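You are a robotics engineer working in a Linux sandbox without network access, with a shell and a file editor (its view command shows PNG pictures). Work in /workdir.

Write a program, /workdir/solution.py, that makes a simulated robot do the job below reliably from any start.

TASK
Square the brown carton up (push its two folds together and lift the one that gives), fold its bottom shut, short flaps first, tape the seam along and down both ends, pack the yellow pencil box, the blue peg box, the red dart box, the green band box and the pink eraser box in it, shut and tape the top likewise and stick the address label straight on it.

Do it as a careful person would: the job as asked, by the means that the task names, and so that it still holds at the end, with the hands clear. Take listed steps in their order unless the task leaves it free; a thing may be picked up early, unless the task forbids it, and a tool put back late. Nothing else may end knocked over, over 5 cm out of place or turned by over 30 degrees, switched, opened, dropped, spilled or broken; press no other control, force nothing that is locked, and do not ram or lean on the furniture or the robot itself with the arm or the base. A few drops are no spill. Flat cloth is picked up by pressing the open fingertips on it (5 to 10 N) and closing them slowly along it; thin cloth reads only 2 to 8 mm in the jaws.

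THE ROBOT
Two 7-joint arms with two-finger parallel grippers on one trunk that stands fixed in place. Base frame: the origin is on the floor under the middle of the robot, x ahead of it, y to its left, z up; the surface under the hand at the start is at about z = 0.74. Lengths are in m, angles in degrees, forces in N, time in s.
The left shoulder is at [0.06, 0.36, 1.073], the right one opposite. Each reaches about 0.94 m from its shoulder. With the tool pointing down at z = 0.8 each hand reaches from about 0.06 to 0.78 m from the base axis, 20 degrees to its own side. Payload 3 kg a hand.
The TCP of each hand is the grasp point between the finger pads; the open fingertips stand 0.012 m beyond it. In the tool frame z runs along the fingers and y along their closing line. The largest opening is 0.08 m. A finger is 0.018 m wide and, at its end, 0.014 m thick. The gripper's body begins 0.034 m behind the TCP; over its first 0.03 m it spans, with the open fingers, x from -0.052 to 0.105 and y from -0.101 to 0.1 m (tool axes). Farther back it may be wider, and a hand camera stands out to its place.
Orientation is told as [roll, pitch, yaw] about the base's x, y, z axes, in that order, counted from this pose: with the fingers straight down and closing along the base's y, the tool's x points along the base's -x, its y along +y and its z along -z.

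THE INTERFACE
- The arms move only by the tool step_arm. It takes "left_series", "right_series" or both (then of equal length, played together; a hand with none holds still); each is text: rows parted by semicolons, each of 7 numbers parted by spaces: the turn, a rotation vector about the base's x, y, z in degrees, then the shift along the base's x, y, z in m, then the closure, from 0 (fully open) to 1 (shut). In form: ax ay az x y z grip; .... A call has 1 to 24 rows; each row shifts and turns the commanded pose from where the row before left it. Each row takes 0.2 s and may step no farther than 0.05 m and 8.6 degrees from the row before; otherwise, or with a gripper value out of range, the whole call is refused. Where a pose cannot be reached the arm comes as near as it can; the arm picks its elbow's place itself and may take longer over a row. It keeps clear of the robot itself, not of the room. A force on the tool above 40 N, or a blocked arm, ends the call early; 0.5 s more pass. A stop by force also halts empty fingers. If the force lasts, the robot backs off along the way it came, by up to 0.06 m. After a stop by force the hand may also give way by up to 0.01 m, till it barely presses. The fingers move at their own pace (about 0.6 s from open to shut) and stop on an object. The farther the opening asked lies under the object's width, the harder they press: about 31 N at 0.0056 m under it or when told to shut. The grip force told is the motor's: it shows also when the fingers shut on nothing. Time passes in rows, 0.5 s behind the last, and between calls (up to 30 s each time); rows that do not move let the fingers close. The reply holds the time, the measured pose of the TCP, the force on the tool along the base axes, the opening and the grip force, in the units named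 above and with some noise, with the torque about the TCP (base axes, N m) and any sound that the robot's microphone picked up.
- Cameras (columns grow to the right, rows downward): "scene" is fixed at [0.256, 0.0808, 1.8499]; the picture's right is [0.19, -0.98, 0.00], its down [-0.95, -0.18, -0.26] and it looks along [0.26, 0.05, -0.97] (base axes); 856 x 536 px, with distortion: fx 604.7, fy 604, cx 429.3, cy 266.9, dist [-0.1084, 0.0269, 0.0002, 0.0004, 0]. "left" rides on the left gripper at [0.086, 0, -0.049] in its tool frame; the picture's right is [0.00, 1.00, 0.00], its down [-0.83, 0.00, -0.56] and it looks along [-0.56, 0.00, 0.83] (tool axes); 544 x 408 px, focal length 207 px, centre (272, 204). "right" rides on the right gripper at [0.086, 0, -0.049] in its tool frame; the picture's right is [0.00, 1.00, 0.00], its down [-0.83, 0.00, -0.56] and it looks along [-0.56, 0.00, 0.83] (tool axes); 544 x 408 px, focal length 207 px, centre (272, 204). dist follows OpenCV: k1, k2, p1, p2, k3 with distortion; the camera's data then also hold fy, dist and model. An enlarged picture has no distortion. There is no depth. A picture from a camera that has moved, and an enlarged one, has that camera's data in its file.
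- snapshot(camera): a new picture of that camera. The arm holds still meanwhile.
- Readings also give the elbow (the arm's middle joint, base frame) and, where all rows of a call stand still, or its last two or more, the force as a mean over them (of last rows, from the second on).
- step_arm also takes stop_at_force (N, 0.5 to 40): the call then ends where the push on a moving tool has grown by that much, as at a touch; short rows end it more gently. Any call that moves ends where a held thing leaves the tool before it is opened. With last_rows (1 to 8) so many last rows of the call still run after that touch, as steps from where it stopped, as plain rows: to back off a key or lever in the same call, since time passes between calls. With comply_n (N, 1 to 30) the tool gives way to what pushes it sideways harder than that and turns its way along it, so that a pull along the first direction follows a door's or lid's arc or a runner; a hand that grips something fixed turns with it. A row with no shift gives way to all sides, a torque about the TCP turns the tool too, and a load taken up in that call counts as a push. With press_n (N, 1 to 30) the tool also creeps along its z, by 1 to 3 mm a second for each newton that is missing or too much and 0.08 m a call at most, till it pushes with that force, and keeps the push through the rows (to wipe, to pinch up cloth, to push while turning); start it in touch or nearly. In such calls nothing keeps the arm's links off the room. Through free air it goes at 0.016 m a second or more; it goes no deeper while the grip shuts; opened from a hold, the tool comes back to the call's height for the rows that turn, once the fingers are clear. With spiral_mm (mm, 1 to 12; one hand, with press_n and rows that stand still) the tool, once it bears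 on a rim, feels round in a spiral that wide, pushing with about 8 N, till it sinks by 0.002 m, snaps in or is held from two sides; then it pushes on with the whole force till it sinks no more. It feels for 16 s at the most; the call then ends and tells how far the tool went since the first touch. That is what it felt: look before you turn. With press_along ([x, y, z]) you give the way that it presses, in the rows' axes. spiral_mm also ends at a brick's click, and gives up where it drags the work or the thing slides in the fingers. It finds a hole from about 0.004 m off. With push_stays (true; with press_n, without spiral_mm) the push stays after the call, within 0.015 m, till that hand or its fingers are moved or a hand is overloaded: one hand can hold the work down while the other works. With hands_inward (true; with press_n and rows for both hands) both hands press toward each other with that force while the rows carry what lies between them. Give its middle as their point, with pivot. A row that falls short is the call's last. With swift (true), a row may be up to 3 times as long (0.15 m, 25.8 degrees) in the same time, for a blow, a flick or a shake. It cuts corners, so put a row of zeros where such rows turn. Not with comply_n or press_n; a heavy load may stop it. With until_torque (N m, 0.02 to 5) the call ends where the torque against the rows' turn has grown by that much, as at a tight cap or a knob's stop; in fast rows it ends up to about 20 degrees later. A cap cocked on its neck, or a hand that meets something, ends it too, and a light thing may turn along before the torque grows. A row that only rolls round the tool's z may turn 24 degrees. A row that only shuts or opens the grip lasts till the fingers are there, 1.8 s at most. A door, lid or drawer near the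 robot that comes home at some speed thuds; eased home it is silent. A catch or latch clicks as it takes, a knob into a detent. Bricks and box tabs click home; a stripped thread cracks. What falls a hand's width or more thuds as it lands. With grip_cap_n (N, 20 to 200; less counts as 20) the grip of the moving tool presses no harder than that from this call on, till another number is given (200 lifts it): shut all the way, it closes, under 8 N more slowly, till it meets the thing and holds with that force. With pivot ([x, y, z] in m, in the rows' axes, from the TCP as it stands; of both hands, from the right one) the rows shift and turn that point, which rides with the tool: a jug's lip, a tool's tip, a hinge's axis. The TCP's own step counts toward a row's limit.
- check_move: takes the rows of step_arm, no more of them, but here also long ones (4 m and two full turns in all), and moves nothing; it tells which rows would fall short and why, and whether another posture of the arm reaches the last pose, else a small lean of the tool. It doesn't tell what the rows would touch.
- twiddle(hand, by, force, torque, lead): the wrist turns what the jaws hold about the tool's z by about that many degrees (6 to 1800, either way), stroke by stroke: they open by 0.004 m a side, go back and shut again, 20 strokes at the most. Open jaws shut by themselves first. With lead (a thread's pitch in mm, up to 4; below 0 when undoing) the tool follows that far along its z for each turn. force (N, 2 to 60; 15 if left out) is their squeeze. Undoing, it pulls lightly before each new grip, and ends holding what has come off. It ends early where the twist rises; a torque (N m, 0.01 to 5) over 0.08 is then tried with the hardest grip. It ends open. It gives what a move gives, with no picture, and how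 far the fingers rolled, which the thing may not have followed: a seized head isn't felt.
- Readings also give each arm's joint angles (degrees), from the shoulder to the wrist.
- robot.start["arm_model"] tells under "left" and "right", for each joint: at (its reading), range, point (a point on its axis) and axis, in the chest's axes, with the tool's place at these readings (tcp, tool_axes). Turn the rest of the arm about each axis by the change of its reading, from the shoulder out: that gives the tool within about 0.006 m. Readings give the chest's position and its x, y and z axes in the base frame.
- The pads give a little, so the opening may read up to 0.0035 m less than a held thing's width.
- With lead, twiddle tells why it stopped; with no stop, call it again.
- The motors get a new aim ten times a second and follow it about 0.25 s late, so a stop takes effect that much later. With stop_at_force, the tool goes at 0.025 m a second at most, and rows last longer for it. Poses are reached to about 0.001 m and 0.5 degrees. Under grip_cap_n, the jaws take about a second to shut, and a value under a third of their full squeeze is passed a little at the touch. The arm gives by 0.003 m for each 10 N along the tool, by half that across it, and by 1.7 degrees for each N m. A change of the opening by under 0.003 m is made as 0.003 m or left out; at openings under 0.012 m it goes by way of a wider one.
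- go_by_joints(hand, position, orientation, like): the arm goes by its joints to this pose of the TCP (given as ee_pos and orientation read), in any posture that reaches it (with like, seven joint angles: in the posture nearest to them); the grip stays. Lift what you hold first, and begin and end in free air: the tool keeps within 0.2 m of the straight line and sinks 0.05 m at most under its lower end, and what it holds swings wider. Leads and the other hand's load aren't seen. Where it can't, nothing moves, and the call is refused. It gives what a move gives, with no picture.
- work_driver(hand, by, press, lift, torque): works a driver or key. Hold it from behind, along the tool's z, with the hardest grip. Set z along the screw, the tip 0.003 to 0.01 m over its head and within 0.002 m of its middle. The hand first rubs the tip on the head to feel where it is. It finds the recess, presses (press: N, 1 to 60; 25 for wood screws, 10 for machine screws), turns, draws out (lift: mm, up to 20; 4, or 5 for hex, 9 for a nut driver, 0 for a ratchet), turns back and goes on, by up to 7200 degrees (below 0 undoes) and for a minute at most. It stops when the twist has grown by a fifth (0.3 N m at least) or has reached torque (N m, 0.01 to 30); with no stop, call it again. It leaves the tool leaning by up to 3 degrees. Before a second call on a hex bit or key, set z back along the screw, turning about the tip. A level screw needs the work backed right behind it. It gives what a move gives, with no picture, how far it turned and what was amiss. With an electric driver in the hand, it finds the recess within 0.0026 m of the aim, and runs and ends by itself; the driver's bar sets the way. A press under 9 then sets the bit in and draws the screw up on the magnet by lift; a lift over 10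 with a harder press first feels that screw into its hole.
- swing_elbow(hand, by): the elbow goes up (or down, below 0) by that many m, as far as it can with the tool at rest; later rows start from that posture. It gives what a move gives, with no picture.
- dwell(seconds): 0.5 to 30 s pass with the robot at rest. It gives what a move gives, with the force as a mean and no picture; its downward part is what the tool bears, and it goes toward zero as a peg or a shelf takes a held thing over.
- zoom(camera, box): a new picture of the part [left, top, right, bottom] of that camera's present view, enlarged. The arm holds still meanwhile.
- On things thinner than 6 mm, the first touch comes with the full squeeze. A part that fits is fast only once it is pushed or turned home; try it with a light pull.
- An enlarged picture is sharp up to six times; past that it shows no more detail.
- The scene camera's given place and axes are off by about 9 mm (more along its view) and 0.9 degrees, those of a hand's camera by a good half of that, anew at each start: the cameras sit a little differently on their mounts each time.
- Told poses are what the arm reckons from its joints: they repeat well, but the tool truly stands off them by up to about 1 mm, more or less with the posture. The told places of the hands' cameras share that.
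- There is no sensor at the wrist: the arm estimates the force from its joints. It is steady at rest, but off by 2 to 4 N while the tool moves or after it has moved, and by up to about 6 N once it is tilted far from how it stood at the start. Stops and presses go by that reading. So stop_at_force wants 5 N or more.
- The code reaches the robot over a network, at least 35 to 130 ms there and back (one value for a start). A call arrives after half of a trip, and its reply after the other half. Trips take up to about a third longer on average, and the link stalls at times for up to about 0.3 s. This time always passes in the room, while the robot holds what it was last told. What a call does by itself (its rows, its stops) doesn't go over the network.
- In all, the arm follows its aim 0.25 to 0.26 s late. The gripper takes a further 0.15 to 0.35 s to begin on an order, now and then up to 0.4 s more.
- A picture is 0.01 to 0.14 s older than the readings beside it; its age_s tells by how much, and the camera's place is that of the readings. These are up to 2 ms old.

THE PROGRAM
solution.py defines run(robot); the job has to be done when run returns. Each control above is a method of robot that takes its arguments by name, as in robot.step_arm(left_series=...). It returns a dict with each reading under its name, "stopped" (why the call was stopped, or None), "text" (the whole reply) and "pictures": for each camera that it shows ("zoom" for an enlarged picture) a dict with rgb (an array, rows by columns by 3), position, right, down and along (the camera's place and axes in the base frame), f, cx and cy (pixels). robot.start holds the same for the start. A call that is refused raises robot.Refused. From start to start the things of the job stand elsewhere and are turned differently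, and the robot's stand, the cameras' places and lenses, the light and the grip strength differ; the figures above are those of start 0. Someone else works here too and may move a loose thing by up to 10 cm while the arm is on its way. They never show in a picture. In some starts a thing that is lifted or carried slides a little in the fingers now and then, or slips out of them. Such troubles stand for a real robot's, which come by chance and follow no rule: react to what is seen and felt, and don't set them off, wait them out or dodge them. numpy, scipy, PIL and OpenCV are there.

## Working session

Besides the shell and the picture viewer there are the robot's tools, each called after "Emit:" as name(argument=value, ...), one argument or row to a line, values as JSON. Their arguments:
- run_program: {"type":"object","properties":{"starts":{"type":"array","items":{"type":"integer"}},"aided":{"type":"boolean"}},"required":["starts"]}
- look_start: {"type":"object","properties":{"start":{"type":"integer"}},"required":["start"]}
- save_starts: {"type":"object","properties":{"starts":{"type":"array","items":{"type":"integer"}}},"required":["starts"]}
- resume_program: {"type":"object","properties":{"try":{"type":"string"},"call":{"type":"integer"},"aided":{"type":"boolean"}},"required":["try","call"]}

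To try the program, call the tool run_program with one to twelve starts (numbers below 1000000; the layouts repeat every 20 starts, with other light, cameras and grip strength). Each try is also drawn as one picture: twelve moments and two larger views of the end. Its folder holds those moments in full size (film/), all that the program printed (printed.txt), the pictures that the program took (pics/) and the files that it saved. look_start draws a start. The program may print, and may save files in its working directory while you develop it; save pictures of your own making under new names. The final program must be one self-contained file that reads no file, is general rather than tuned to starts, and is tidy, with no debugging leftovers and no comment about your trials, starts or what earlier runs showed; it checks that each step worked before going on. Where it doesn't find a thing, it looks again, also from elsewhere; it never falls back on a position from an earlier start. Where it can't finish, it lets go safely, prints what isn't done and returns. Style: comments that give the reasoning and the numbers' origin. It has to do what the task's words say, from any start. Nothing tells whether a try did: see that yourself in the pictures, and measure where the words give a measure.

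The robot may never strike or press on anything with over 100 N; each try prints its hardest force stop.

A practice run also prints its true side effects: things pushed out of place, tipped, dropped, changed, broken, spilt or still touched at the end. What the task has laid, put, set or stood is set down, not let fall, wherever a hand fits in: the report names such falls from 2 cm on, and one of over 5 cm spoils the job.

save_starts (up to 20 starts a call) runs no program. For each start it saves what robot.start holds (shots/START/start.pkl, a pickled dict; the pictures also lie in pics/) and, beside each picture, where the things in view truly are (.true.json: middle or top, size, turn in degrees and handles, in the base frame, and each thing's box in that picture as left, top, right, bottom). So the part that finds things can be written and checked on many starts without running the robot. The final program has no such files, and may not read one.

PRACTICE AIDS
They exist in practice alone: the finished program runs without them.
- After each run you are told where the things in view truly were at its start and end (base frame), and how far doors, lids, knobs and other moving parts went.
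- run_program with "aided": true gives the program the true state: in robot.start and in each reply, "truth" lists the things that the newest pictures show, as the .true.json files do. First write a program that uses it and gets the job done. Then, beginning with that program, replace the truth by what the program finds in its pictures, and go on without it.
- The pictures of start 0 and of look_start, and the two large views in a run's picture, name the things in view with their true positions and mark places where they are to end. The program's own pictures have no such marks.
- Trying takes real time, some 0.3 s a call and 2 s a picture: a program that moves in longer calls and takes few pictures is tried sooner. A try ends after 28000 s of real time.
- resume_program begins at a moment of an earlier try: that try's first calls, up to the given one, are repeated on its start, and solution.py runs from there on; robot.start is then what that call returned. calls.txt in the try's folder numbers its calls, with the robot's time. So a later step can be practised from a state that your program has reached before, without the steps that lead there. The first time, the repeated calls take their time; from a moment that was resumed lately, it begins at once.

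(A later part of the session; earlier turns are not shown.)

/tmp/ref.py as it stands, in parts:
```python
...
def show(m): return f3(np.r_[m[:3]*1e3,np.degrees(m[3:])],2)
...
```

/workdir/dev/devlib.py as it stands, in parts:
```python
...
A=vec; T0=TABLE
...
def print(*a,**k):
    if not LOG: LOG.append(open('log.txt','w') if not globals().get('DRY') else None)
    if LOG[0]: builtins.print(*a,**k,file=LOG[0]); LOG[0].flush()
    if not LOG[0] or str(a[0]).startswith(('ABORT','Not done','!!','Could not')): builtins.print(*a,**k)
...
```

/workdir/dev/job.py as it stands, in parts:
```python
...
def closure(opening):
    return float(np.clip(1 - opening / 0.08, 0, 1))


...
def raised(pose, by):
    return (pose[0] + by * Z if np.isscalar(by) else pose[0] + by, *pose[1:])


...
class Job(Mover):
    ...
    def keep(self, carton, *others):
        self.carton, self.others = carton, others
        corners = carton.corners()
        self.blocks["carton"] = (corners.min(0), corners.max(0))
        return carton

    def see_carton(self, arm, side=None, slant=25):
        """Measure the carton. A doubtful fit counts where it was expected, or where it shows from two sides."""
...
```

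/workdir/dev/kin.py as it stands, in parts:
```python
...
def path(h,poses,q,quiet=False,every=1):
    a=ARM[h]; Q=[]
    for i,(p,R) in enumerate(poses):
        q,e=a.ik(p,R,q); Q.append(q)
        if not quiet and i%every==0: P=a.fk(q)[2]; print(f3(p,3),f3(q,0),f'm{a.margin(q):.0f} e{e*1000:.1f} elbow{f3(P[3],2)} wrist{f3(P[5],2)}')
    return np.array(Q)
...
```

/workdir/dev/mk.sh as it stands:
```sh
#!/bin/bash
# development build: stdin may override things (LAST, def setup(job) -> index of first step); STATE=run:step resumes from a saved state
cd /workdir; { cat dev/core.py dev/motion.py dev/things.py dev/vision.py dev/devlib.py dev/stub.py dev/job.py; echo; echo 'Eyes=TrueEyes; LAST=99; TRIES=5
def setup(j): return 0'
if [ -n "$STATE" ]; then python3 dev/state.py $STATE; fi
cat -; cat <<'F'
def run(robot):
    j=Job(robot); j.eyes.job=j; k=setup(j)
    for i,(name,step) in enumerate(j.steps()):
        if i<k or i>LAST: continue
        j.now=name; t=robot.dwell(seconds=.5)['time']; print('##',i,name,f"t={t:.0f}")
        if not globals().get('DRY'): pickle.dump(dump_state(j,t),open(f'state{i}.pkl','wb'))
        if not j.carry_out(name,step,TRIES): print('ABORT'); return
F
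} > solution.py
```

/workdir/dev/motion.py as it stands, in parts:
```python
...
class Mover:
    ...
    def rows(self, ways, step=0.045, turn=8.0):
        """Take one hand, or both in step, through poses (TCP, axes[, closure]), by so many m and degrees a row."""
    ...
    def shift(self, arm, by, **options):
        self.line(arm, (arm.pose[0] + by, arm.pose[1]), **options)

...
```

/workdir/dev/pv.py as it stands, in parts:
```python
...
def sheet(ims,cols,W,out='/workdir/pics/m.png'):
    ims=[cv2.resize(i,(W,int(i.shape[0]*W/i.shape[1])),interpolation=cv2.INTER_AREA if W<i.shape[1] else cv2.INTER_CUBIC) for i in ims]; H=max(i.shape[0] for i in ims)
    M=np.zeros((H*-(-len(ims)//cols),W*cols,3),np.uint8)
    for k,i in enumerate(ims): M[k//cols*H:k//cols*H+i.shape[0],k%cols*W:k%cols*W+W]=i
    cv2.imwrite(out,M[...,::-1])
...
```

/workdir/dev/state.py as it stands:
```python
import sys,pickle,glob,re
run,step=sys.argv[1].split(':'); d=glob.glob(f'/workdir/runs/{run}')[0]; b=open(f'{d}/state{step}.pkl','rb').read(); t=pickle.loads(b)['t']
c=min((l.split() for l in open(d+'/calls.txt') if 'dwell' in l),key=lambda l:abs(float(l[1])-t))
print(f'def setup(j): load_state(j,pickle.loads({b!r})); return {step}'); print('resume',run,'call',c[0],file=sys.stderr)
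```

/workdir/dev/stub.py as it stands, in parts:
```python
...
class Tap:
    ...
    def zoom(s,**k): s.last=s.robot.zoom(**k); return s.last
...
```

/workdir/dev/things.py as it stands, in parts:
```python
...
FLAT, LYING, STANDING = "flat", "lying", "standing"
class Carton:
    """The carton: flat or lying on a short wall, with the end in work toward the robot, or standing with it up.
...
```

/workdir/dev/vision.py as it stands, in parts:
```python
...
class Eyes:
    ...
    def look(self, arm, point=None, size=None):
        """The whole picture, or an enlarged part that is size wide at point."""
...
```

```bash
cd /workdir; cp solution.py dev/fallback1.py; ls runs/093_start107 runs/093_start107/pics | head -60; grep -n . runs/093_start108/calls.txt | sed -n '1,3p'; cat dev/stub.py | head -100
```

```text
runs/093_start107:
calls.txt
film
film.png
pics
printed.txt
solution.py

runs/093_start107/pics:
000_left.json
000_left.png
000_right.json
000_right.png
000_scene.json
000_scene.png
003_right.json
003_right.png
006_right.json
006_right.png
008_right.json
008_right.png
011_right.json
011_right.png
013_left.json
013_left.png
015_left.json
015_left.png
018_left.json
018_left.png
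020_left.json
020_left.png
023_zoom.json
023_zoom.png
036_zoom.json
036_zoom.png
058_zoom.json
058_zoom.png
061_zoom.json
061_zoom.png
064_zoom.json
064_zoom.png
072_zoom.json
072_zoom.png
075_zoom.json
075_zoom.png
077_zoom.json
077_zoom.png
079_zoom.json
079_zoom.png
087_zoom.json
087_zoom.png
090_zoom.json
090_zoom.png
092_zoom.json
092_zoom.png
094_zoom.json
094_zoom.png
102_zoom.json
102_zoom.png
105_zoom.json
1:1 1.1 s dwell
2:2 2.4 s go_by_joints
3:3 2.4 s snapshot


# ---- truth-based eyes (development only)
import pickle
WALLS=[([0.42, 0.548], 0.69), ([0.511, 0.321], 0.548), ([0.821, 0.501], 0.698), ([0.618, 0.349], 0.645), ([0.47, 0.457], 0.65), ([0.495, 0.38], 0.545), ([0.559, 0.437], 0.555), ([0.485, 0.352], 0.605), ([0.41, 0.441], 0.547), ([0.563, 0.292], 0.55), ([0.606, 0.3], 0.592), ([0.645, 0.355], 0.548), ([0.53, 0.258], 0.54), ([0.638, 0.315], 0.548), ([0.45, 0.35], 0.55), ([0.495, 0.463], 0.592), ([0.582, 0.435], 0.586), ([0.476, 0.444], 0.54), ([0.343, 0.403], 0.52), ([0.64, 0.357], 0.64)]
class Tap:
    """keeps the last picture reply"""
    def __init__(s,robot): s.robot=robot
    def snapshot(s,**k): s.last=s.robot.snapshot(**k); return s.last
    def zoom(s,**k): s.last=s.robot.zoom(**k); return s.last
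RealEyes=Eyes
def true_flat(T):
    P=[];A=[]
    for k,o in (('brown carton',.07),('back wall',-.07),('left wall',.1),('right wall',-.1)):
        if k in T: P.append((np.array(T[k]['centre'][:2]),o))
    for k,t in T.items():
        if k.endswith('wall'): a=np.array(t['axis'][:2]); A.append(a*np.sign(a[0]))
        if k.endswith('flap'): a=np.array(t['axis'][:2]); a=a*np.sign(a[1]); A.append(vec(a[1],-a[0]))
    if not A or not P: return None
    a=unit(np.mean(A,0)); e=vec(-a[1],a[0]); c=np.mean([p-e*o for p,o in P],0)
    return Carton(*c,np.degrees(np.arctan2(a[1],a[0])),88,FLAT)
def true_gun(T):
    if 'red tape gun' not in T: return None
    t=T['red tape gun']; u=heading(t['yaw']); w=np.cross(Z,u); p=np.array(t['centre'])+u*(.138+GUN_GRIP[0])+w*(-.052+GUN_GRIP[1]); p[2]=GUN_MIDDLE; return p,u
def true_box(T,name): t=T.get(name); return t and (np.array(t['centre']),heading(t['yaw']),t['size'])
def true_label(T): t=T.get('address label'); return t and (np.array(t['centre']),heading(wrap(t['yaw']+90,180)))
def true_tray(T): t=T['grey stock tray']; return np.array(t['centre'])+grid((-.5,.5),(-.5,.5),(0,))*vec(*t['size'])@rot(Z,t['yaw']).T
def true_bounds(K):
    l=K.get('carton leaflet',dict(centre=[.75],yaw=-90)); foot=l['centre'][0]-.0965-abs(.2*sin(l['yaw']+90))*.5
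    return min(WALLS,key=lambda a:np.linalg.norm(np.array(a[0])-K['yellow pencil box']['centre'][:2]))[1],foot
def told(name,o,t):
    print('   ',name,'None' if o is None else f3(o[0],3)+f' {bearing(o[1]):.0f}','' if t is None else 'true '+f3(t[0],3) if o is None else 'err '+f3((o[0]-t[0])*1e3)+f' {wrap(bearing(o[1])-bearing(t[1]),180):.1f}')
def told_carton(o,T,guess):
    try: t=true_flat(T) if o.skew>80 else true_carton(T,o or guess)
    except Exception as e: t=None
    if o is None: print('   carton None',guess.stance,'' if t is None else f'true ({t.x:.3f},{t.y:.3f}) {t.yaw:.1f} {t.skew:.1f} '+f3(t.flaps[0],0)); return t
    print(f'   {o.stance} ({o.x:.3f},{o.y:.3f}) d({(o.x-guess.x)*1e3:.0f},{(o.y-guess.y)*1e3:.0f}) yaw {o.yaw:.1f} skew {o.skew:.1f}',f3(o.flaps[0],0),f'q{getattr(o,"quality",0):.2f}',
          '' if t is None else f'err ({(o.x-t.x)*1e3:.1f},{(o.y-t.y)*1e3:.1f}) {o.yaw-t.yaw:.1f} {o.skew-t.skew:.1f} '+(f3(o.flaps[0]-t.flaps[0],0) if np.abs(o.flaps[0]-t.flaps[0]).max()>4.5 else '')); return t
class TrueEyes(RealEyes):
    """the real finders; saves views and logs their errors against the truth"""
    def __init__(s,robot):
        super().__init__(Tap(robot)); s.n=0; s.quiet=False; s.known={t['name'].replace('brown carton ',''):t for t in robot.start.get('truth',[])}
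    def look(s,arm,point=None,size=None):
        v=super().look(arm,point,size); r=s.robot.last; pic=r['pictures'].get('zoom') or r['pictures'][arm.name]; v.T={t['name'].replace('brown carton ',''):t for t in r.get('truth',[])}; s.known.update(v.T)
        s.n+=1; v.rec=dict(pic=pic,arm=arm.name,pose=arm.measured,truth=v.T,step=getattr(s.job,'now',''),joints={a.name:a.joints for a in s.job.arms},widths={a.name:a.width for a in s.job.arms},poses={a.name:a.measured for a in s.job.arms},cams={k:dict(vars(c)) for k,c in s.cameras.items()},carton=s.job.carton and vars(s.job.carton),caller=sys._getframe(2).f_code.co_name); v.n=s.n; s.save(v); return v
    def save(s,v,**k): v.rec.update(k); pickle.dump(v.rec,open(f'view{v.n:03d}.pkl','wb'))
    def handle(s,v): o=super().handle(v); s.save(v,kind='handle',answer=o); return o
    def calibrate(s,views):
        o=super().calibrate(views); told_carton(o,views[0].T,o); print('   mounts',*[f3(c.mount*1e3) for c in s.cameras.values()])
        for v in views: s.save(v,cams={k:dict(vars(c)) for k,c in s.cameras.items()})
        return o
    def bounds(s,views):
        o=super().bounds(views); K=s.known
        try: t=true_bounds(K); print(f'   wall {o[0]:.3f} ({t[0]:.3f}) leaflet {o[1]:.3f} ({t[1]:.3f}) tray {o[2][:,1].min():.3f} ({true_tray(K)[:,1].min():.3f})')
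        except (KeyError,ValueError): print('   bounds',o[:2])
        return o
    def gun(s,v): o=super().gun(v); s.save(v,kind='gun',answer=o); told(f'gun{v.n}'+(f' tilt {np.degrees(np.arccos(o[2][2])):.0f}' if o and o[2][2]<1 else ''),o,true_gun(v.T)); return o
    def gapes(s,v,c): o=super().gapes(v,c); print(f'   dark {s.dark:.2f}'); return o
    def box(s,v,name): o=super().box(v,name); s.save(v,kind=name,answer=o); told(name.split()[0]+str(v.n),o,true_box(v.T,name)); return o
    def label(s,v,*a): o=super().label(v,*a); s.save(v,kind='label',answer=o); told(f'label{v.n}',o,true_label(v.T)); return o
    def carton(s,v,gs):
        o,q=super().carton(v,gs); o.quality=q; t=told_carton(o,v.T,gs[0]); s.save(v,kind='carton',guess=vars(gs[0]),answer=t and vars(t),found=vars(o)); return o,q
def true_carton(T,guess):
    obs=[]
    for k,t in T.items():
        lng=k=='brown carton' or k.startswith(('front','back'))
        if k=='brown carton' or k.endswith(' wall'): obs.append((lng,0,np.array(t['centre']),t))
        elif k.endswith(' flap'): obs.append((lng,1,np.array(t['pivot']),t))
    if len(obs)<2: return None
    def pts(c,lng,flap):
        o=[]
        for side in((2,3) if lng else (0,1)):
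            m,w,inn,_,cr=c.wall(side); m=m-inn*CARD/2
            o+=[(m+c.u*cr,0,side),(m-c.u*cr,1,side)] if flap else [(m,0,side)]
        return o
    def near(c,o): return min(pts(c,o[0],o[1]),key=lambda q:np.linalg.norm(q[0]-o[2]))
    def mk(x): return guess.but(x=x[0],y=x[1],yaw=x[2],skew=x[3])
    x0=vec(guess.x,guess.y,guess.yaw,guess.skew)
    def f(x):
        c=mk(x); r=[near(c,o)[0]-o[2] for o in obs]
        for o in obs:
            if o[1]: a=np.array(o[3]['axis']); w=c.s if o[0] else c.m; r.append((a*np.sign(a@w)-w)*.05)
        return np.r_[np.ravel(r),(x-x0)*vec(.001,.001,1e-5,1e-5)]
    x=min((least_squares(f,x0+d,x_scale=vec(.01,.01,5,5)) for d in grid((0,-.06,.06),(0,-.06,.06),(0,))@np.eye(3,4)),key=lambda r:r.cost) if np.abs(f(x0)).max()>.02 else least_squares(f,x0,x_scale=vec(.01,.01,5,5))
    c=mk(x.x); fl=c.flaps.copy()
    for o in obs:
        if o[1]: q=near(c,o); fl[q[1],q[2]]=o[3]['now']
    c=c.but(flaps=fl); c.res=float(np.sqrt(np.mean([np.sum((near(c,o)[0]-o[2])**2) for o in obs])))
    if c.res>.008: print('   carton does not fit',c.res,{k:(t.get('centre'),t.get('now')) for k,t in T.items() if 'wall' in k or k=='brown carton'}); return None
    return c
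```

View /workdir/runs/093_start107/film.png

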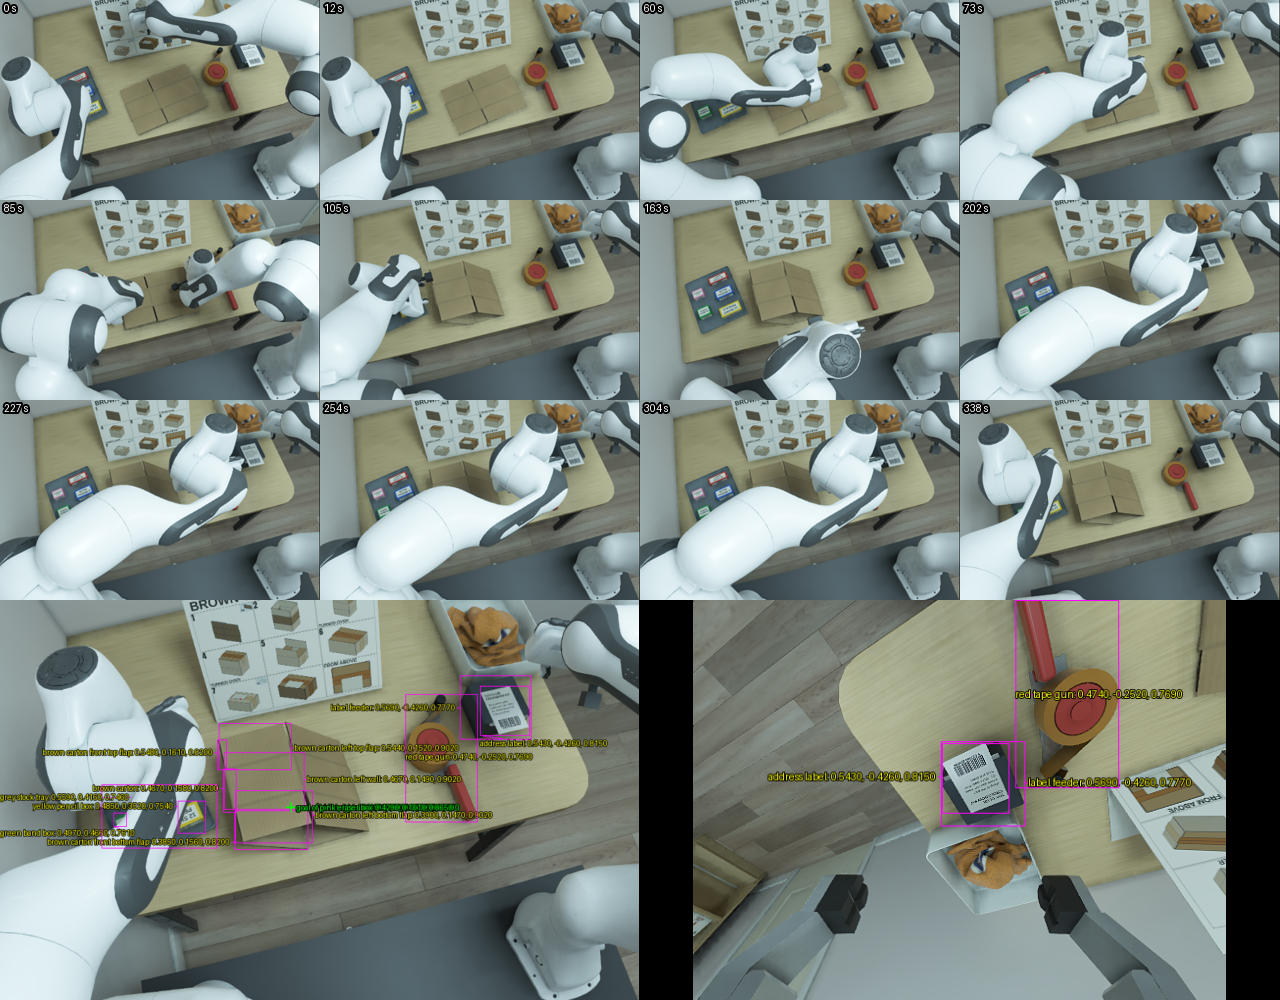

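```bash
cd /workdir; grep -h -o 'lying ([^)]*) d([^)]*) yaw [-0-9.]* skew [-0-9.]*' runs/08[0-4]_*/log.txt runs/07*/log.txt 2>/dev/null | head -0; for d in runs/07[5-9]_* runs/08[0-4]_*; do echo -n "$(basename $d): "; awk '/^## 1/{f=1} /^## 2/{f=0} f&&/lying/{print $7}' $d/log.txt 2>/dev/null| tr '\n' ' '; echo; done | grep -v ': $'
```

```text
081_start18:  
082_start7:   
084_start100: 19.0 
084_start101: 14.8 
084_start102: 18.2 
084_start103: 14.7 
084_start104: 18.6 
084_start105: 17.8 
```

```bash
cd /workdir; grep -H 'lying' runs/*/log.txt | awk '{split($1,a,"/"); k=a[2]; if(!(k in s)){s[k]=1; for(i=1;i<=NF;i++) if($i=="skew"){printf "%s:%s ", k, $(i+1); break}}}' | fold -w 200; echo; cat runs/093_start107/calls.txt | sed -n '36,60p' | cut -c1-150
```

```text
084_start100:19.0 084_start101:14.8 084_start102:18.2 084_start103:14.7 084_start104:18.6 084_start105:17.8 
36 85.4 s step_arm
37 87.5 s step_arm
38 93.0 s step_arm
39 93.8 s step_arm
40 96.6 s step_arm
41 99.0 s step_arm
42 100.8 s step_arm
43 102.2 s step_arm
44 104.9 s go_by_joints
45 107.3 s go_by_joints
46 107.4 s zoom
47 133.8 s go_by_joints
48 133.9 s zoom
49 163.5 s go_by_joints
50 163.6 s zoom
51 175.8 s step_arm
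52 176.9 s dwell
53 178.1 s step_arm
54 179.2 s dwell
55 181.4 s go_by_joints
56 183.7 s go_by_joints
57 183.7 s zoom
58 188.0 s go_by_joints
59 188.1 s zoom
60 192.5 s go_by_joints
```

```bash
cd /workdir; echo 'LAST=1; TRIES=1' | dev/mk.sh; cat dev/devlib.py | cut -c1-260; cat dev/lg.sh
```

```text
# ---- development aids (left out of the final file)
np.set_printoptions(precision=4, suppress=True, linewidth=200)
A=vec; T0=TABLE
import builtins
LOG=[]
def print(*a,**k):
    if not LOG: LOG.append(open('log.txt','w') if not globals().get('DRY') else None)
    if LOG[0]: builtins.print(*a,**k,file=LOG[0]); LOG[0].flush()
    if not LOG[0] or str(a[0]).startswith(('ABORT','Not done','!!','Could not')): builtins.print(*a,**k)
def f3(v,n=1): return '('+','.join(f'{x:.{n}f}' for x in v)+')'
def _audit(s,lines):
    for arm,line in lines.items():
        path=arm.follow(arm.joints,[arm.pose]+line); r=s.room(arm,path,False).min(1)
        if len(lines)>1: r=r[:4]
        if 'square' in s.now: r[2]=1
        if r.min()<.0 and getattr(s,'warned',0)<6: s.warned=getattr(s,'warned',0)+1; print('  !audit',arm.name,'lim/wall/free/own/other',f3(r,2),f3(line[-1][0],3),f3(path[-1],0))
Mover.audit=_audit
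def _pn(s,arm,o,c,poses,against):
    if len(c)==0: print('  !plan',arm.name,'no IK',f3(poses[0][0],3))
    elif c.max()<.4:
        k=c.argmax(); P=arm.follow(o[k],poses); r=s.room(arm,P,False,against); print('  !plan',arm.name,sys._getframe(2).f_code.co_name,f3(r.min(1),2),f3(r.argmin(1)/max(1,len(P)-1),1),f3(o[k],0),'->',f3(P[r.min(0).argmin()],0))
import sys
Mover.plan_note=_pn
Mover.way_note=lambda s,arm,q: np.abs(q-arm.joints).max()>4 and print('  !way',arm.name,f3(q,0),f3(arm.joints,0))
def _show(s,tag='',*arms):
    print(f'[{tag}]'+''.join(f" |{a.name[0].upper()} {f3(a.measured[0]*1000,0)} e{f3((a.measured[0]-a.pose[0])*1000)} F{f3(a.force)} w{a.width*1000:.1f}" for a in arms or s.arms),*s.sounds); s.sounds.clear()
Mover.show=_show
def _look(s,p,w=0.5,c='scene'):
    if c=='scene':
        if not hasattr(s,'cam'): s.cam=s.robot.start.get('pictures',{}).get('scene') or s.robot.snapshot(camera='scene')['pictures']['scene']
        k=s.cam
    else:
        P,R=getattr(s,c).measured; k=dict(position=P+R@A(.086,0,-.049),right=R@Y,down=R@A(-.827,0,-.562),along=R@A(-.562,0,.827),f=206.9,cx=272,cy=204)
    d=np.asarray(p)-k['position']; z=d@k['along']; u=k['cx']+k['f']*(d@k['right'])/z; v=k['cy']+k['f']*(d@k['down'])/z; a=k['f']*w/2/z
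    W,H=(856,536) if c=='scene' else (544,408); a=min(a,W/2); b=a*H/W
    u=min(max(u,a),W-a); v=min(max(v,b),H-b)
    r=s.robot.zoom(camera=c,box=[int(max(0,u-a)),int(max(0,v-b)),int(min(W,u+a)),int(min(H,v+b))])
    s.truth={t['name'].replace('brown carton ',''):t for t in r.get('truth',[])}
    T=s.truth; print('   ',{k.replace(' flap','').replace('bottom','b').replace('top','t'):v['now'] for k,v in T.items() if 'now' in v and(abs(v['now'])>2.5 and abs(v['now']-90)>1.5)}, [T['brown carton'][k] for k in('centre','yaw','tilt')] if 'brown carton' in
    return r['pictures']['zoom']
Mover.look=_look
Mover.q=lambda s: print('   q',f3(s.left.joints,0),f3(s.right.joints,0))
def dump_state(j,t):
    d={k:v for k,v in vars(j).items() if k not in('robot','eyes','left','right','arms','carton','cam','truth','others','carton_view','trails')}
    return dict(t=t,job=d,carton=j.carton and vars(j.carton),arms=[(a.pose,a.grip,a.load) for a in j.arms],cams={k:dict(vars(c)) for k,c in j.eyes.cameras.items()},n=j.eyes.n,known=j.eyes.known)
def load_state(j,s):
    vars(j).update(s['job']); j.eyes.n,j.eyes.known=s['n'],s['known']
    for k,c in s['cams'].items(): vars(j.eyes.cameras[k]).update(c)
    if s['carton']: j.carton=Carton(**{k:s['carton'][k] for k in("x", "y", "yaw", "skew", "stance", "flaps")})
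    for a,v in zip(j.arms,s['arms']): a.pose,a.grip,a.load=v
    if s['carton']: j.see_carton(j.left)
#!/bin/bash
# lg.sh RUN_startK 'from pattern' N : N lines of the log from the first match on
grep -v '!way' /workdir/runs/$1/log.txt | awk -v p="$2" 'f||$0~p{f=1;print}' | head -n ${3:-30} | cut -c1-${4:-165}
```

Emit:
run_program(
  starts=[107],
  aided=true,
)

```text
start 107: the program ran to its end; ended at 97 s after 48 calls; force stops 0; side effects: none; picture: runs/094_start107/film.png
truly, at the start (base frame, m): brown carton middle [0.45, 0.091, 0.742], turned -80.0 degrees; yellow pencil box middle [0.485, 0.352, 0.754], turned 102.0 degrees; brown carton inside top [0.411, 0.084, 0.813], turned -80.0 degrees; blue peg box middle [0.569, 0.367, 0.76], turned 102.0 degrees; red dart box middle [0.652, 0.388, 0.755], turned 102.0 degrees; green band box middle [0.497, 0.466, 0.761], turned 102.0 degrees; pink eraser box middle [0.594, 0.487, 0.757], turned 102.0 degrees; address label middle [0.543, -0.426, 0.815], turned -89.0 degrees; carton leaflet middle [0.808, 0.023, 0.873], turned -90.0 degrees; brown carton back top flap middle [0.554, -0.034, 0.751], turned to 0.0 degrees (shut 90.0, open 0.0); brown carton back wall middle [0.474, -0.047, 0.751], turned to 178.0 degrees (shut 90.0, open 0.0); brown carton front top flap middle [0.531, 0.104, 0.742], turned to 0.0 degrees (shut 90.0, open 0.0); grey stock tray middle [0.559, 0.416, 0.746], turned 102.0 degrees; brown carton left top flap middle [0.522, 0.133, 0.748], turned to 0.0 degrees (shut 90.0, open 0.0); brown carton left wall middle [0.445, 0.121, 0.748], turned to 2.0 degrees (shut 90.0, open 0.0); brown carton back bottom flap middle [0.394, -0.061, 0.751], turned to 0.0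 degrees (shut 90.0, open 0.0)
truly, at the end (base frame, m): brown carton middle [0.469, 0.142, 0.837], turned -89.0 degrees; yellow pencil box middle [0.485, 0.352, 0.754], turned 102.0 degrees; brown carton inside top [0.43, 0.074, 0.861], turned -89.0 degrees; blue peg box middle [0.569, 0.367, 0.76], turned 102.0 degrees; red dart box middle [0.652, 0.388, 0.755], turned 102.0 degrees; green band box middle [0.497, 0.466, 0.761], turned 102.0 degrees; pink eraser box middle [0.594, 0.487, 0.757], turned 102.0 degrees; address label middle [0.543, -0.426, 0.815], turned -89.0 degrees; brown carton left bottom flap middle [0.392, 0.102, 0.934], turned to 0.0 degrees (shut 90.0, open 0.0); brown carton left wall middle [0.469, 0.103, 0.934], turned to 70.6 degrees (shut 90.0, open 0.0); brown carton back bottom flap middle [0.389, -0.003, 0.839], turned to 0.0 degrees (shut 90.0, open 0.0); brown carton front bottom flap middle [0.387, 0.141, 0.837], turned to 0.1 degrees (shut 90.0, open 0.0); brown carton back wall middle [0.471, -0.002, 0.839], turned to 109.4 degrees (shut 90.0, open 0.0); brown carton left top flap middle [0.547, 0.104, 0.934], turned to 0.0 degrees (shut 90.0, open 0.0); brown carton right bottom flap middle [0.393, 0.036, 0.742], turned to 0.1 degrees (shut 90.0, open 0.0); label feeder middle [0.569, -0.426, 0.777], turned -89.0 degrees
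truly, parts that move: brown carton back top flap turns from 90 (shut) to 0 (open) degrees: 0 at the start, 0 to 0 on the way, 0 at the end; brown carton back wall turns from 90 (shut) to 0 (open) degrees: 178 at the start, 45 to 178 on the way, 109.4 at the end; brown carton front top flap turns from 90 (shut) to 0 (open) degrees: 0 at the start, 0 to 0.1 on the way, 0.1 at the end; brown carton left top flap turns from 90 (shut) to 0 (open) degrees: 0 at the start, 0 to 0 on the way, 0 at the end; brown carton left wall turns from 90 (shut) to 0 (open) degrees: 2 at the start, 2 to 135 on the way, 70.6 at the end; brown carton back bottom flap turns from 90 (shut) to 0 (open) degrees: 0 at the start, 0 to 0 on the way, 0 at the end; brown carton left bottom flap turns from 90 (shut) to 0 (open) degrees: 0 at the start, 0 to 0 on the way, 0 at the end; brown carton front bottom flap turns from 90 (shut) to 0 (open) degrees: 0 at the start, 0 to 0.1 on the way, 0.1 at the end
```

```bash
cd /workdir; cat runs/094_start107/log.txt | cut -c1-190 | tail -22; ls runs/093_start107/film; cat dev/pv.py; sed -n '20,45p' runs/093_start107/calls.txt | tr '\n' ';'; echo; sed -n '20,48p' runs/094_start107/calls.txt | tr '\n' ';'
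```

```text
## 0 look round t=2
   flat (0.461,0.021) d(0,0) yaw 9.5 skew 88.0 (0,0,0,0) q0.00 err (-1.0,-0.7) -0.3 0.0 
   mounts (3.8,-7.0,-5.5,-3.8,6.4,-4.3) (-2.2,1.6,7.7,-4.6,1.2,-13.5)
   wall 0.590 (0.605) leaflet 0.710 (0.712) tray 0.290 (0.278)
    yellow8 (0.480,0.349,0.765) 105 err (-5.3,-2.9,11.0) 2.6
    blue8 (0.568,0.367,0.764) -78 err (-1.1,-0.1,4.0) 0.0
    red8 None true (0.652,0.388,0.755)
    red7 None true (0.652,0.388,0.755)
    green8 (0.498,0.467,0.760) 101 err (1.0,1.1,-1.0) -1.3
    pink8 (0.596,0.488,0.756) 94 err (2.3,1.4,-1.0) -8.4
    gun1 (0.436,-0.270,0.768) 2 err (-2.2,0.9,0.0) 0.9
    label1 (0.540,-0.423,0.815) 0 err (-2.8,2.8,0.0) -0.7
## 1 square the carton t=41
   flat (0.461,0.021) d(0,-0) yaw 9.2 skew 88.0 (0,0,0,0) q0.73 err (-0.6,-0.9) -0.5 0.0 
[drag] |L (462,22,764) e(0.1,0.4,4.3) F(-0.8,3.4,12.7) w79.7
[dragged] |L (470,52,764) e(-0.1,-3.1,4.4) F(0.3,-3.2,10.7) w80.0
   flat (0.469,0.052) d(-1,-3) yaw 0.8 skew 88.0 (0,0,0,0) q0.73 err (-1.2,-0.9) -0.3 0.0 
[push] |L (466,232,755) e(0.1,8.9,0.5) F(-0.4,22.2,3.1) w56.0 |R (472,-126,754) e(0.5,-9.2,-0.2) F(-0.7,-21.2,5.6) w56.2
[32] |L (466,228,818) e(-0.0,3.6,-0.2) F(-0.1,10.9,1.5) w56.0 |R (471,-129,783) e(-0.5,-4.1,-2.0) F(0.9,-8.0,-2.0) w56.0
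[143] |L (469,107,937) e(0.6,3.2,1.8) F(0.1,7.9,5.5) w56.0 |R (471,-44,872) e(0.7,-3.5,0.4) F(1.2,-7.2,4.9) w56.0
[back] |L (467,171,949) e(-0.5,0.5,1.4) F(-0.2,2.3,5.1) w56.0 |R (470,-42,774) e(-0.5,-0.5,-0.2) F(-0.1,-1.7,3.3) w56.0
   lying (0.470,0.068) d(1,9) yaw -0.3 skew 19.4 (0,1,0,-1) q0.66 err (-0.1,-2.4) -1.1 -0.0 
00_0s.png
01_12s.png
02_60s.png
03_73s.png
04_85s.png
05_105s.png
06_163s.png
07_202s.png
08_227s.png
09_254s.png
10_304s.png
11_338s.png
# montage of saved views: pv.py RUN COLS WIDTH sel...   (sel: numbers, a:b, or text in step/kind)
import sys,glob,pickle,cv2,numpy as np,os
def load(run):
    d=glob.glob(f'/workdir/runs/{run}*')[0]; return [dict(pickle.load(open(f,'rb')),n=int(f[-7:-4]),run=os.path.basename(d)) for f in sorted(glob.glob(d+'/view*.pkl'))]
def sheet(ims,cols,W,out='/workdir/pics/m.png'):
    ims=[cv2.resize(i,(W,int(i.shape[0]*W/i.shape[1])),interpolation=cv2.INTER_AREA if W<i.shape[1] else cv2.INTER_CUBIC) for i in ims]; H=max(i.shape[0] for i in ims)
    M=np.zeros((H*-(-len(ims)//cols),W*cols,3),np.uint8)
    for k,i in enumerate(ims): M[k//cols*H:k//cols*H+i.shape[0],k%cols*W:k%cols*W+W]=i
    cv2.imwrite(out,M[...,::-1])
def tag(im,t): im=np.ascontiguousarray(im).copy(); cv2.putText(im,t,(4,18),0,.6,(0,0,0),3); cv2.putText(im,t,(4,18),0,.6,(255,255,0),1); return im
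if __name__=='__main__':
    V=load(sys.argv[1]); o=[]
    for s in sys.argv[4:] or [':']:
        if ':' in s: a,b=s.split(':'); o+=V[int(a) if a else None:int(b) if b else None]
        elif s.isdigit(): o+=[v for v in V if v['n']==int(s)]
        else: o+=[v for v in V if s in v['step'] or s in v.get('kind','')]
    sheet([tag(v['pic']['rgb'],f"{v['n']} {v['arm'][0]} {v.get('kind','')}") for v in o],int(sys.argv[2]),int(sys.argv[3]))
20 56.7 s go_by_joints;21 60.1 s go_by_joints;22 61.2 s go_by_joints;23 62.2 s step_arm;24 63.4 s step_arm;25 64.8 s step_arm;26 65.8 s step_arm;27 69.3 s go_by_joints;28 72.8 s go_by_joints;29 72.9 s zoom;30 77.2 s go_by_joints;31 80.2 s go_by_joints;32 81.2 s step_arm;33 82.0 s step_arm;34 83.0 s step_arm;35 84.2 s step_arm;36 85.4 s step_arm;37 87.5 s step_arm;38 93.0 s step_arm;39 93.8 s step_arm;40 96.6 s step_arm;41 99.0 s step_arm;42 100.8 s step_arm;43 102.2 s step_arm;44 104.9 s go_by_joints;45 107.3 s go_by_joints;
20 43.1 s go_by_joints;21 43.2 s zoom;22 47.5 s go_by_joints;23 51.0 s go_by_joints;24 52.1 s go_by_joints;25 53.0 s step_arm;26 54.2 s step_arm;27 55.6 s step_arm;28 56.6 s step_arm;29 60.1 s go_by_joints;30 63.6 s go_by_joints;31 63.7 s zoom;32 66.7 s go_by_joints;33 69.7 s go_by_joints;34 70.6 s step_arm;35 71.4 s step_arm;36 72.4 s step_arm;37 73.6 s step_arm;38 74.8 s step_arm;39 76.8 s step_arm;40 82.3 s step_arm;41 83.1 s step_arm;42 85.9 s step_arm;43 88.3 s step_arm;44 90.0 s step_arm;45 91.5 s step_arm;46 94.2 s go_by_joints;47 96.6 s go_by_joints;48 96.6 s zoom;
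```

```bash
cd /workdir; python3 - <<'E'
import sys; sys.path.insert(0,'dev'); from pv import *
d='runs/093_start107/'
import os
fs=[d+'film/04_85s.png',d+'film/05_105s.png']+sorted(glob.glob(d+'pics/0[2-6]*zoom.png'))[1:5]
print(fs)
sheet([tag(cv2.imread(f)[...,::-1],os.path.basename(f)) for f in fs],3,440)
E
```

```text
['runs/093_start107/film/04_85s.png', 'runs/093_start107/film/05_105s.png', 'runs/093_start107/pics/036_zoom.png', 'runs/093_start107/pics/058_zoom.png', 'runs/093_start107/pics/061_zoom.png', 'runs/093_start107/pics/064_zoom.png']
```

View /workdir/pics/m.png

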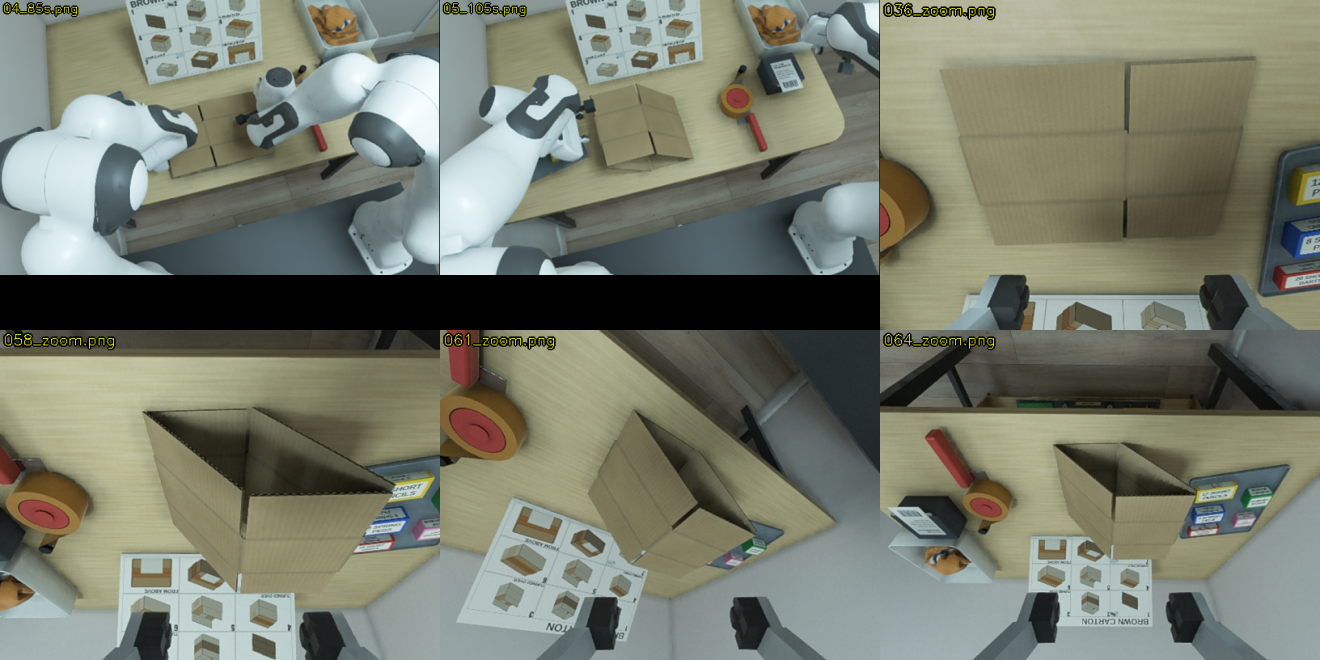

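```bash
cd /workdir; cat dev/state.py; echo; cat /tmp/s102.txt; echo; grep -h -A3 '^\[stood' runs/084_*/log.txt | grep standing | cut -c1-100
```

```text
import sys,pickle,glob,re
run,step=sys.argv[1].split(':'); d=glob.glob(f'/workdir/runs/{run}')[0]; b=open(f'{d}/state{step}.pkl','rb').read(); t=pickle.loads(b)['t']
c=min((l.split() for l in open(d+'/calls.txt') if 'dwell' in l),key=lambda l:abs(float(l[1])-t))
print(f'def setup(j): load_state(j,pickle.loads({b!r})); return {step}'); print('resume',run,'call',c[0],file=sys.stderr)

LAST=12; TRIES=4
_setup=setup
def setup(j):
    sc=j.see_carton; j.see_carton=lambda *a:None; k=_setup(j); del j.see_carton
    for a in j.arms: a.pose=a.measured; a.grip=closure(a.width)
    j.work_x=j.carton.x; j.seen['pink eraser box']=vec(.54,.114,.76)
    j.now='x'; j.let_go(); j.see_carton(j.left); return k

   standing (0.464,0.050) d(-6,0) yaw 6.1 skew 12.6 (-1,0,-0,-1) q0.79 err (1.2,-1.0) -0.2 -0.0 
   standing (0.470,0.051) d(-0,1) yaw -3.1 skew -0.3 (1,-2,0,1) q0.75 err (0.3,0.1) -0.0 -0.0 
   standing (0.489,0.051) d(0,1) yaw 4.2 skew 14.3 (-0,0,0,-1) q0.75 err (0.2,0.2) -0.1 -0.1 
   standing (0.440,0.050) d(0,-0) yaw -3.1 skew -0.2 (2,1,1,3) q0.69 err (-0.3,0.4) -0.0 0.1 
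   standing (0.515,0.051) d(-5,1) yaw 6.2 skew 14.2 (-0,-0,0,-0) q0.79 err (-0.6,0.4) -0.2 -0.2 
   standing (0.519,0.050) d(-1,-0) yaw -3.2 skew -0.4 (1,1,0,0) q0.78 err (-1.0,0.3) -0.1 0.0 
   standing (0.472,0.050) d(2,-0) yaw 4.3 skew 15.3 (-0,1,0,-0) q0.81 err (1.7,-0.6) -0.2 -0.1 
   standing (0.466,0.049) d(-4,-1) yaw 6.2 skew 15.3 (-0,0,0,-1) q0.81 err (-0.1,-1.4) -0.2 0.1 
   standing (0.472,0.048) d(2,-2) yaw 6.1 skew 20.6 (-2,1,1,-1) q0.78 err (-1.2,0.1) 0.3 0.1 
```

```bash
cd /workdir; cat > /tmp/s107.txt <<'E'
LAST=3; TRIES=2
_setup=setup
def setup(j):
    sc=j.see_carton; j.see_carton=lambda *a:None; k=_setup(j); del j.see_carton
    for a in j.arms: a.pose=a.measured; a.grip=closure(a.width)
    j.keep(Carton(.468,.10,0,35,LYING)); j.now='x'; j.see_carton(j.left); return 2
E
STATE=094_start107:1 dev/mk.sh < /tmp/s107.txt
```

```text
resume 094_start107 call 19
```

Emit:
resume_program(
  try="093_start107",
  call=46,
  aided=true,
)

```text
start 107: the program ran to its end; ended at 149 s after 32 calls; force stops 0; side effects: none; picture: runs/095_start107/film.png
truly, at the start (base frame, m): brown carton middle [0.45, 0.091, 0.742], turned -80.0 degrees; yellow pencil box middle [0.485, 0.352, 0.754], turned 102.0 degrees; brown carton inside top [0.411, 0.084, 0.813], turned -80.0 degrees; blue peg box middle [0.569, 0.367, 0.76], turned 102.0 degrees; red dart box middle [0.652, 0.388, 0.755], turned 102.0 degrees; green band box middle [0.497, 0.466, 0.761], turned 102.0 degrees; pink eraser box middle [0.594, 0.487, 0.757], turned 102.0 degrees; address label middle [0.543, -0.426, 0.815], turned -89.0 degrees; carton leaflet middle [0.808, 0.023, 0.873], turned -90.0 degrees; brown carton back top flap middle [0.554, -0.034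, 0.751], turned to 0.0 degrees (shut 90.0, open 0.0); brown carton back wall middle [0.474, -0.047, 0.751], turned to 178.0 degrees (shut 90.0, open 0.0); brown carton front top flap middle [0.531, 0.104, 0.742], turned to 0.0 degrees (shut 90.0, open 0.0); grey stock tray middle [0.559, 0.416, 0.746], turned 102.0 degrees; brown carton left top flap middle [0.522, 0.133, 0.748], turned to 0.0 degrees (shut 90.0, open 0.0); brown carton left wall middle [0.445, 0.121, 0.748], turned to 2.0 degrees (shut 90.0, open 0.0); brown carton back bottom flap middle [0.394, -0.061, 0.751], turned to 0.0 degrees (shut 90.0, open 0.0)
truly, at the end (base frame, m): brown carton middle [0.467, 0.158, 0.82], turned -88.0 degrees; yellow pencil box middle [0.485, 0.352, 0.754], turned 102.0 degrees; brown carton inside top [0.429, 0.101, 0.865], turned -88.0 degrees; blue peg box middle [0.569, 0.367, 0.76], turned 102.0 degrees; red dart box middle [0.652, 0.388, 0.755], turned 102.0 degrees; green band box middle [0.497, 0.466, 0.761], turned 102.0 degrees; pink eraser box middle [0.594, 0.487, 0.757], turned 102.0 degrees; address label middle [0.543, -0.426, 0.815], turned -89.0 degrees; brown carton left wall middle [0.467, 0.149, 0.902], turned to 51.3 degrees (shut 90.0, open 0.0); brown carton left bottom flap middle [0.39, 0.147, 0.902], turned to 0.0 degrees (shut 90.0, open 0.0); brown carton left top flap middle [0.544, 0.152, 0.902], turned to 0.0 degrees (shut 90.0, open 0.0); brown carton front bottom flap middle [0.385, 0.156, 0.82], turned to 0.1 degrees (shut 90.0, open 0.0); brown carton front top flap middle [0.548, 0.161, 0.82], turned to 0.1 degrees (shut 90.0, open 0.0); label feeder middle [0.569, -0.426, 0.777], turned -89.0 degrees; red tape gun middle [0.474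, -0.252, 0.769], turned 1.0 degrees; grey stock tray middle [0.559, 0.416, 0.746], turned 102.0 degrees
truly, parts that move: brown carton back top flap turns from 90 (shut) to 0 (open) degrees: 0 at the start, 0 to 0 on the way, 0 at the end; brown carton back wall turns from 90 (shut) to 0 (open) degrees: 178 at the start, 45 to 178 on the way, 128.7 at the end; brown carton front top flap turns from 90 (shut) to 0 (open) degrees: 0 at the start, 0 to 0.1 on the way, 0.1 at the end; brown carton left top flap turns from 90 (shut) to 0 (open) degrees: 0 at the start, 0 to 0 on the way, 0 at the end; brown carton left wall turns from 90 (shut) to 0 (open) degrees: 2 at the start, 2 to 135 on the way, 51.3 at the end; brown carton back bottom flap turns from 90 (shut) to 0 (open) degrees: 0 at the start, 0 to 0.1 on the way, 0.1 at the end; brown carton left bottom flap turns from 90 (shut) to 0 (open) degrees: 0 at the start, 0 to 0 on the way, 0 at the end; brown carton front bottom flap turns from 90 (shut) to 0 (open) degrees: 0 at the start, 0 to 0.1 on the way, 0.1 at the end
Could not stand it bottom up: the left arm finds no clear way to [0.3  0.04 0.92]
Could not stand it bottom up: the left arm finds no clear way to [0.3  0.04 0.92]
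ABORT
```

```bash
cd /workdir; dev/lg.sh 095_start107 . 50
```

```text
   lying (0.469,0.087) d(1,-13) yaw 1.8 skew 38.8 (3,1,1,0) q0.71 err (-0.1,0.2) -0.1 0.3 
## 2 stand it bottom up t=113
  !plan left stand_up (0.25,0.80,2.49,1.39,5.94) (0.0,0.7,0.2,0.0,0.9) (-48,35,104,169,-132,72,3) -> (-48,35,104,169,-132,72,3)
Could not stand it bottom up: the left arm finds no clear way to [0.3  0.04 0.92]
[] |L (290,100,1035) e(0.5,-0.0,-0.4) F(0.7,-0.1,1.0) w56.0 |R (450,-420,1080) e(0.0,-0.1,-0.1) F(1.1,0.7,0.8) w56.0
   q (54,-41,-0,165,-23,46,69) (-11,-27,2,145,1,63,17)
    {'left wall': 51.3, 'back wall': 128.7} [[0.467, 0.158, 0.82], -88.0, 51]
   lying (0.468,0.086) d(-1,-1) yaw 1.7 skew 38.5 (4,1,1,0) q0.74 err (-0.7,-0.7) -0.1 -0.0 
  !plan left stand_up (0.28,0.72,2.59,1.50,5.93) (0.0,0.7,0.2,0.0,0.9) (-49,31,107,168,-131,69,5) -> (-49,31,107,168,-131,69,5)
  !refused it found no way there; nothing moved [ -29.   14.   97.  156. -106.   68.   22.] [ -61.   41.  119.  170. -125.   69.   -7.]
  !refused it found no way there; nothing moved [ -44.   18.  108.  161. -117.   64.   16.] [ -62.   18.  123.  167. -127.   58.   13.]
Could not stand it bottom up: the left arm finds no clear way to [0.3  0.04 0.92]
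[] |L (317,21,921) e(0.4,-0.0,0.4) F(-0.5,1.7,1.7) w72.0 |R (450,-420,1080) e(-0.2,-0.2,-0.3) F(1.3,0.5,1.2) w72.0
   q (-44,18,108,161,-117,64,16) (-11,-27,2,145,1,63,17)
    {'back wall': 128.7, 'left wall': 51.3, 'right wall': 51.3} [[0.467, 0.158, 0.82], -88.0, 51]
ABORT
```

```bash
cd /workdir; cat > /tmp/s107.txt <<'E'
LAST=0; TRIES=2
_setup=setup
def setup(j):
    sc=j.see_carton; j.see_carton=lambda *a:None; k=_setup(j); del j.see_carton
    for a in j.arms: a.pose=a.measured; a.grip=.3
    j.now='square'; e=Y; L=lambda t:(j.show(t),j.look(A(.47,.08,.85),.5))
    L('back')
    j.shift(j.right, -e * 0.035, step=0.004); L('r')
    j.shift(j.left, e * 0.035, step=0.006); L('l')
    j.rows({arm: raised(arm.pose, Z * 0.14 * (arm is j.right) - arm.sign * e * 0.05) for arm in j.arms}); L('up')
    return 2
E
STATE=094_start107:1 dev/mk.sh < /tmp/s107.txt
```

```text
resume 094_start107 call 19
```

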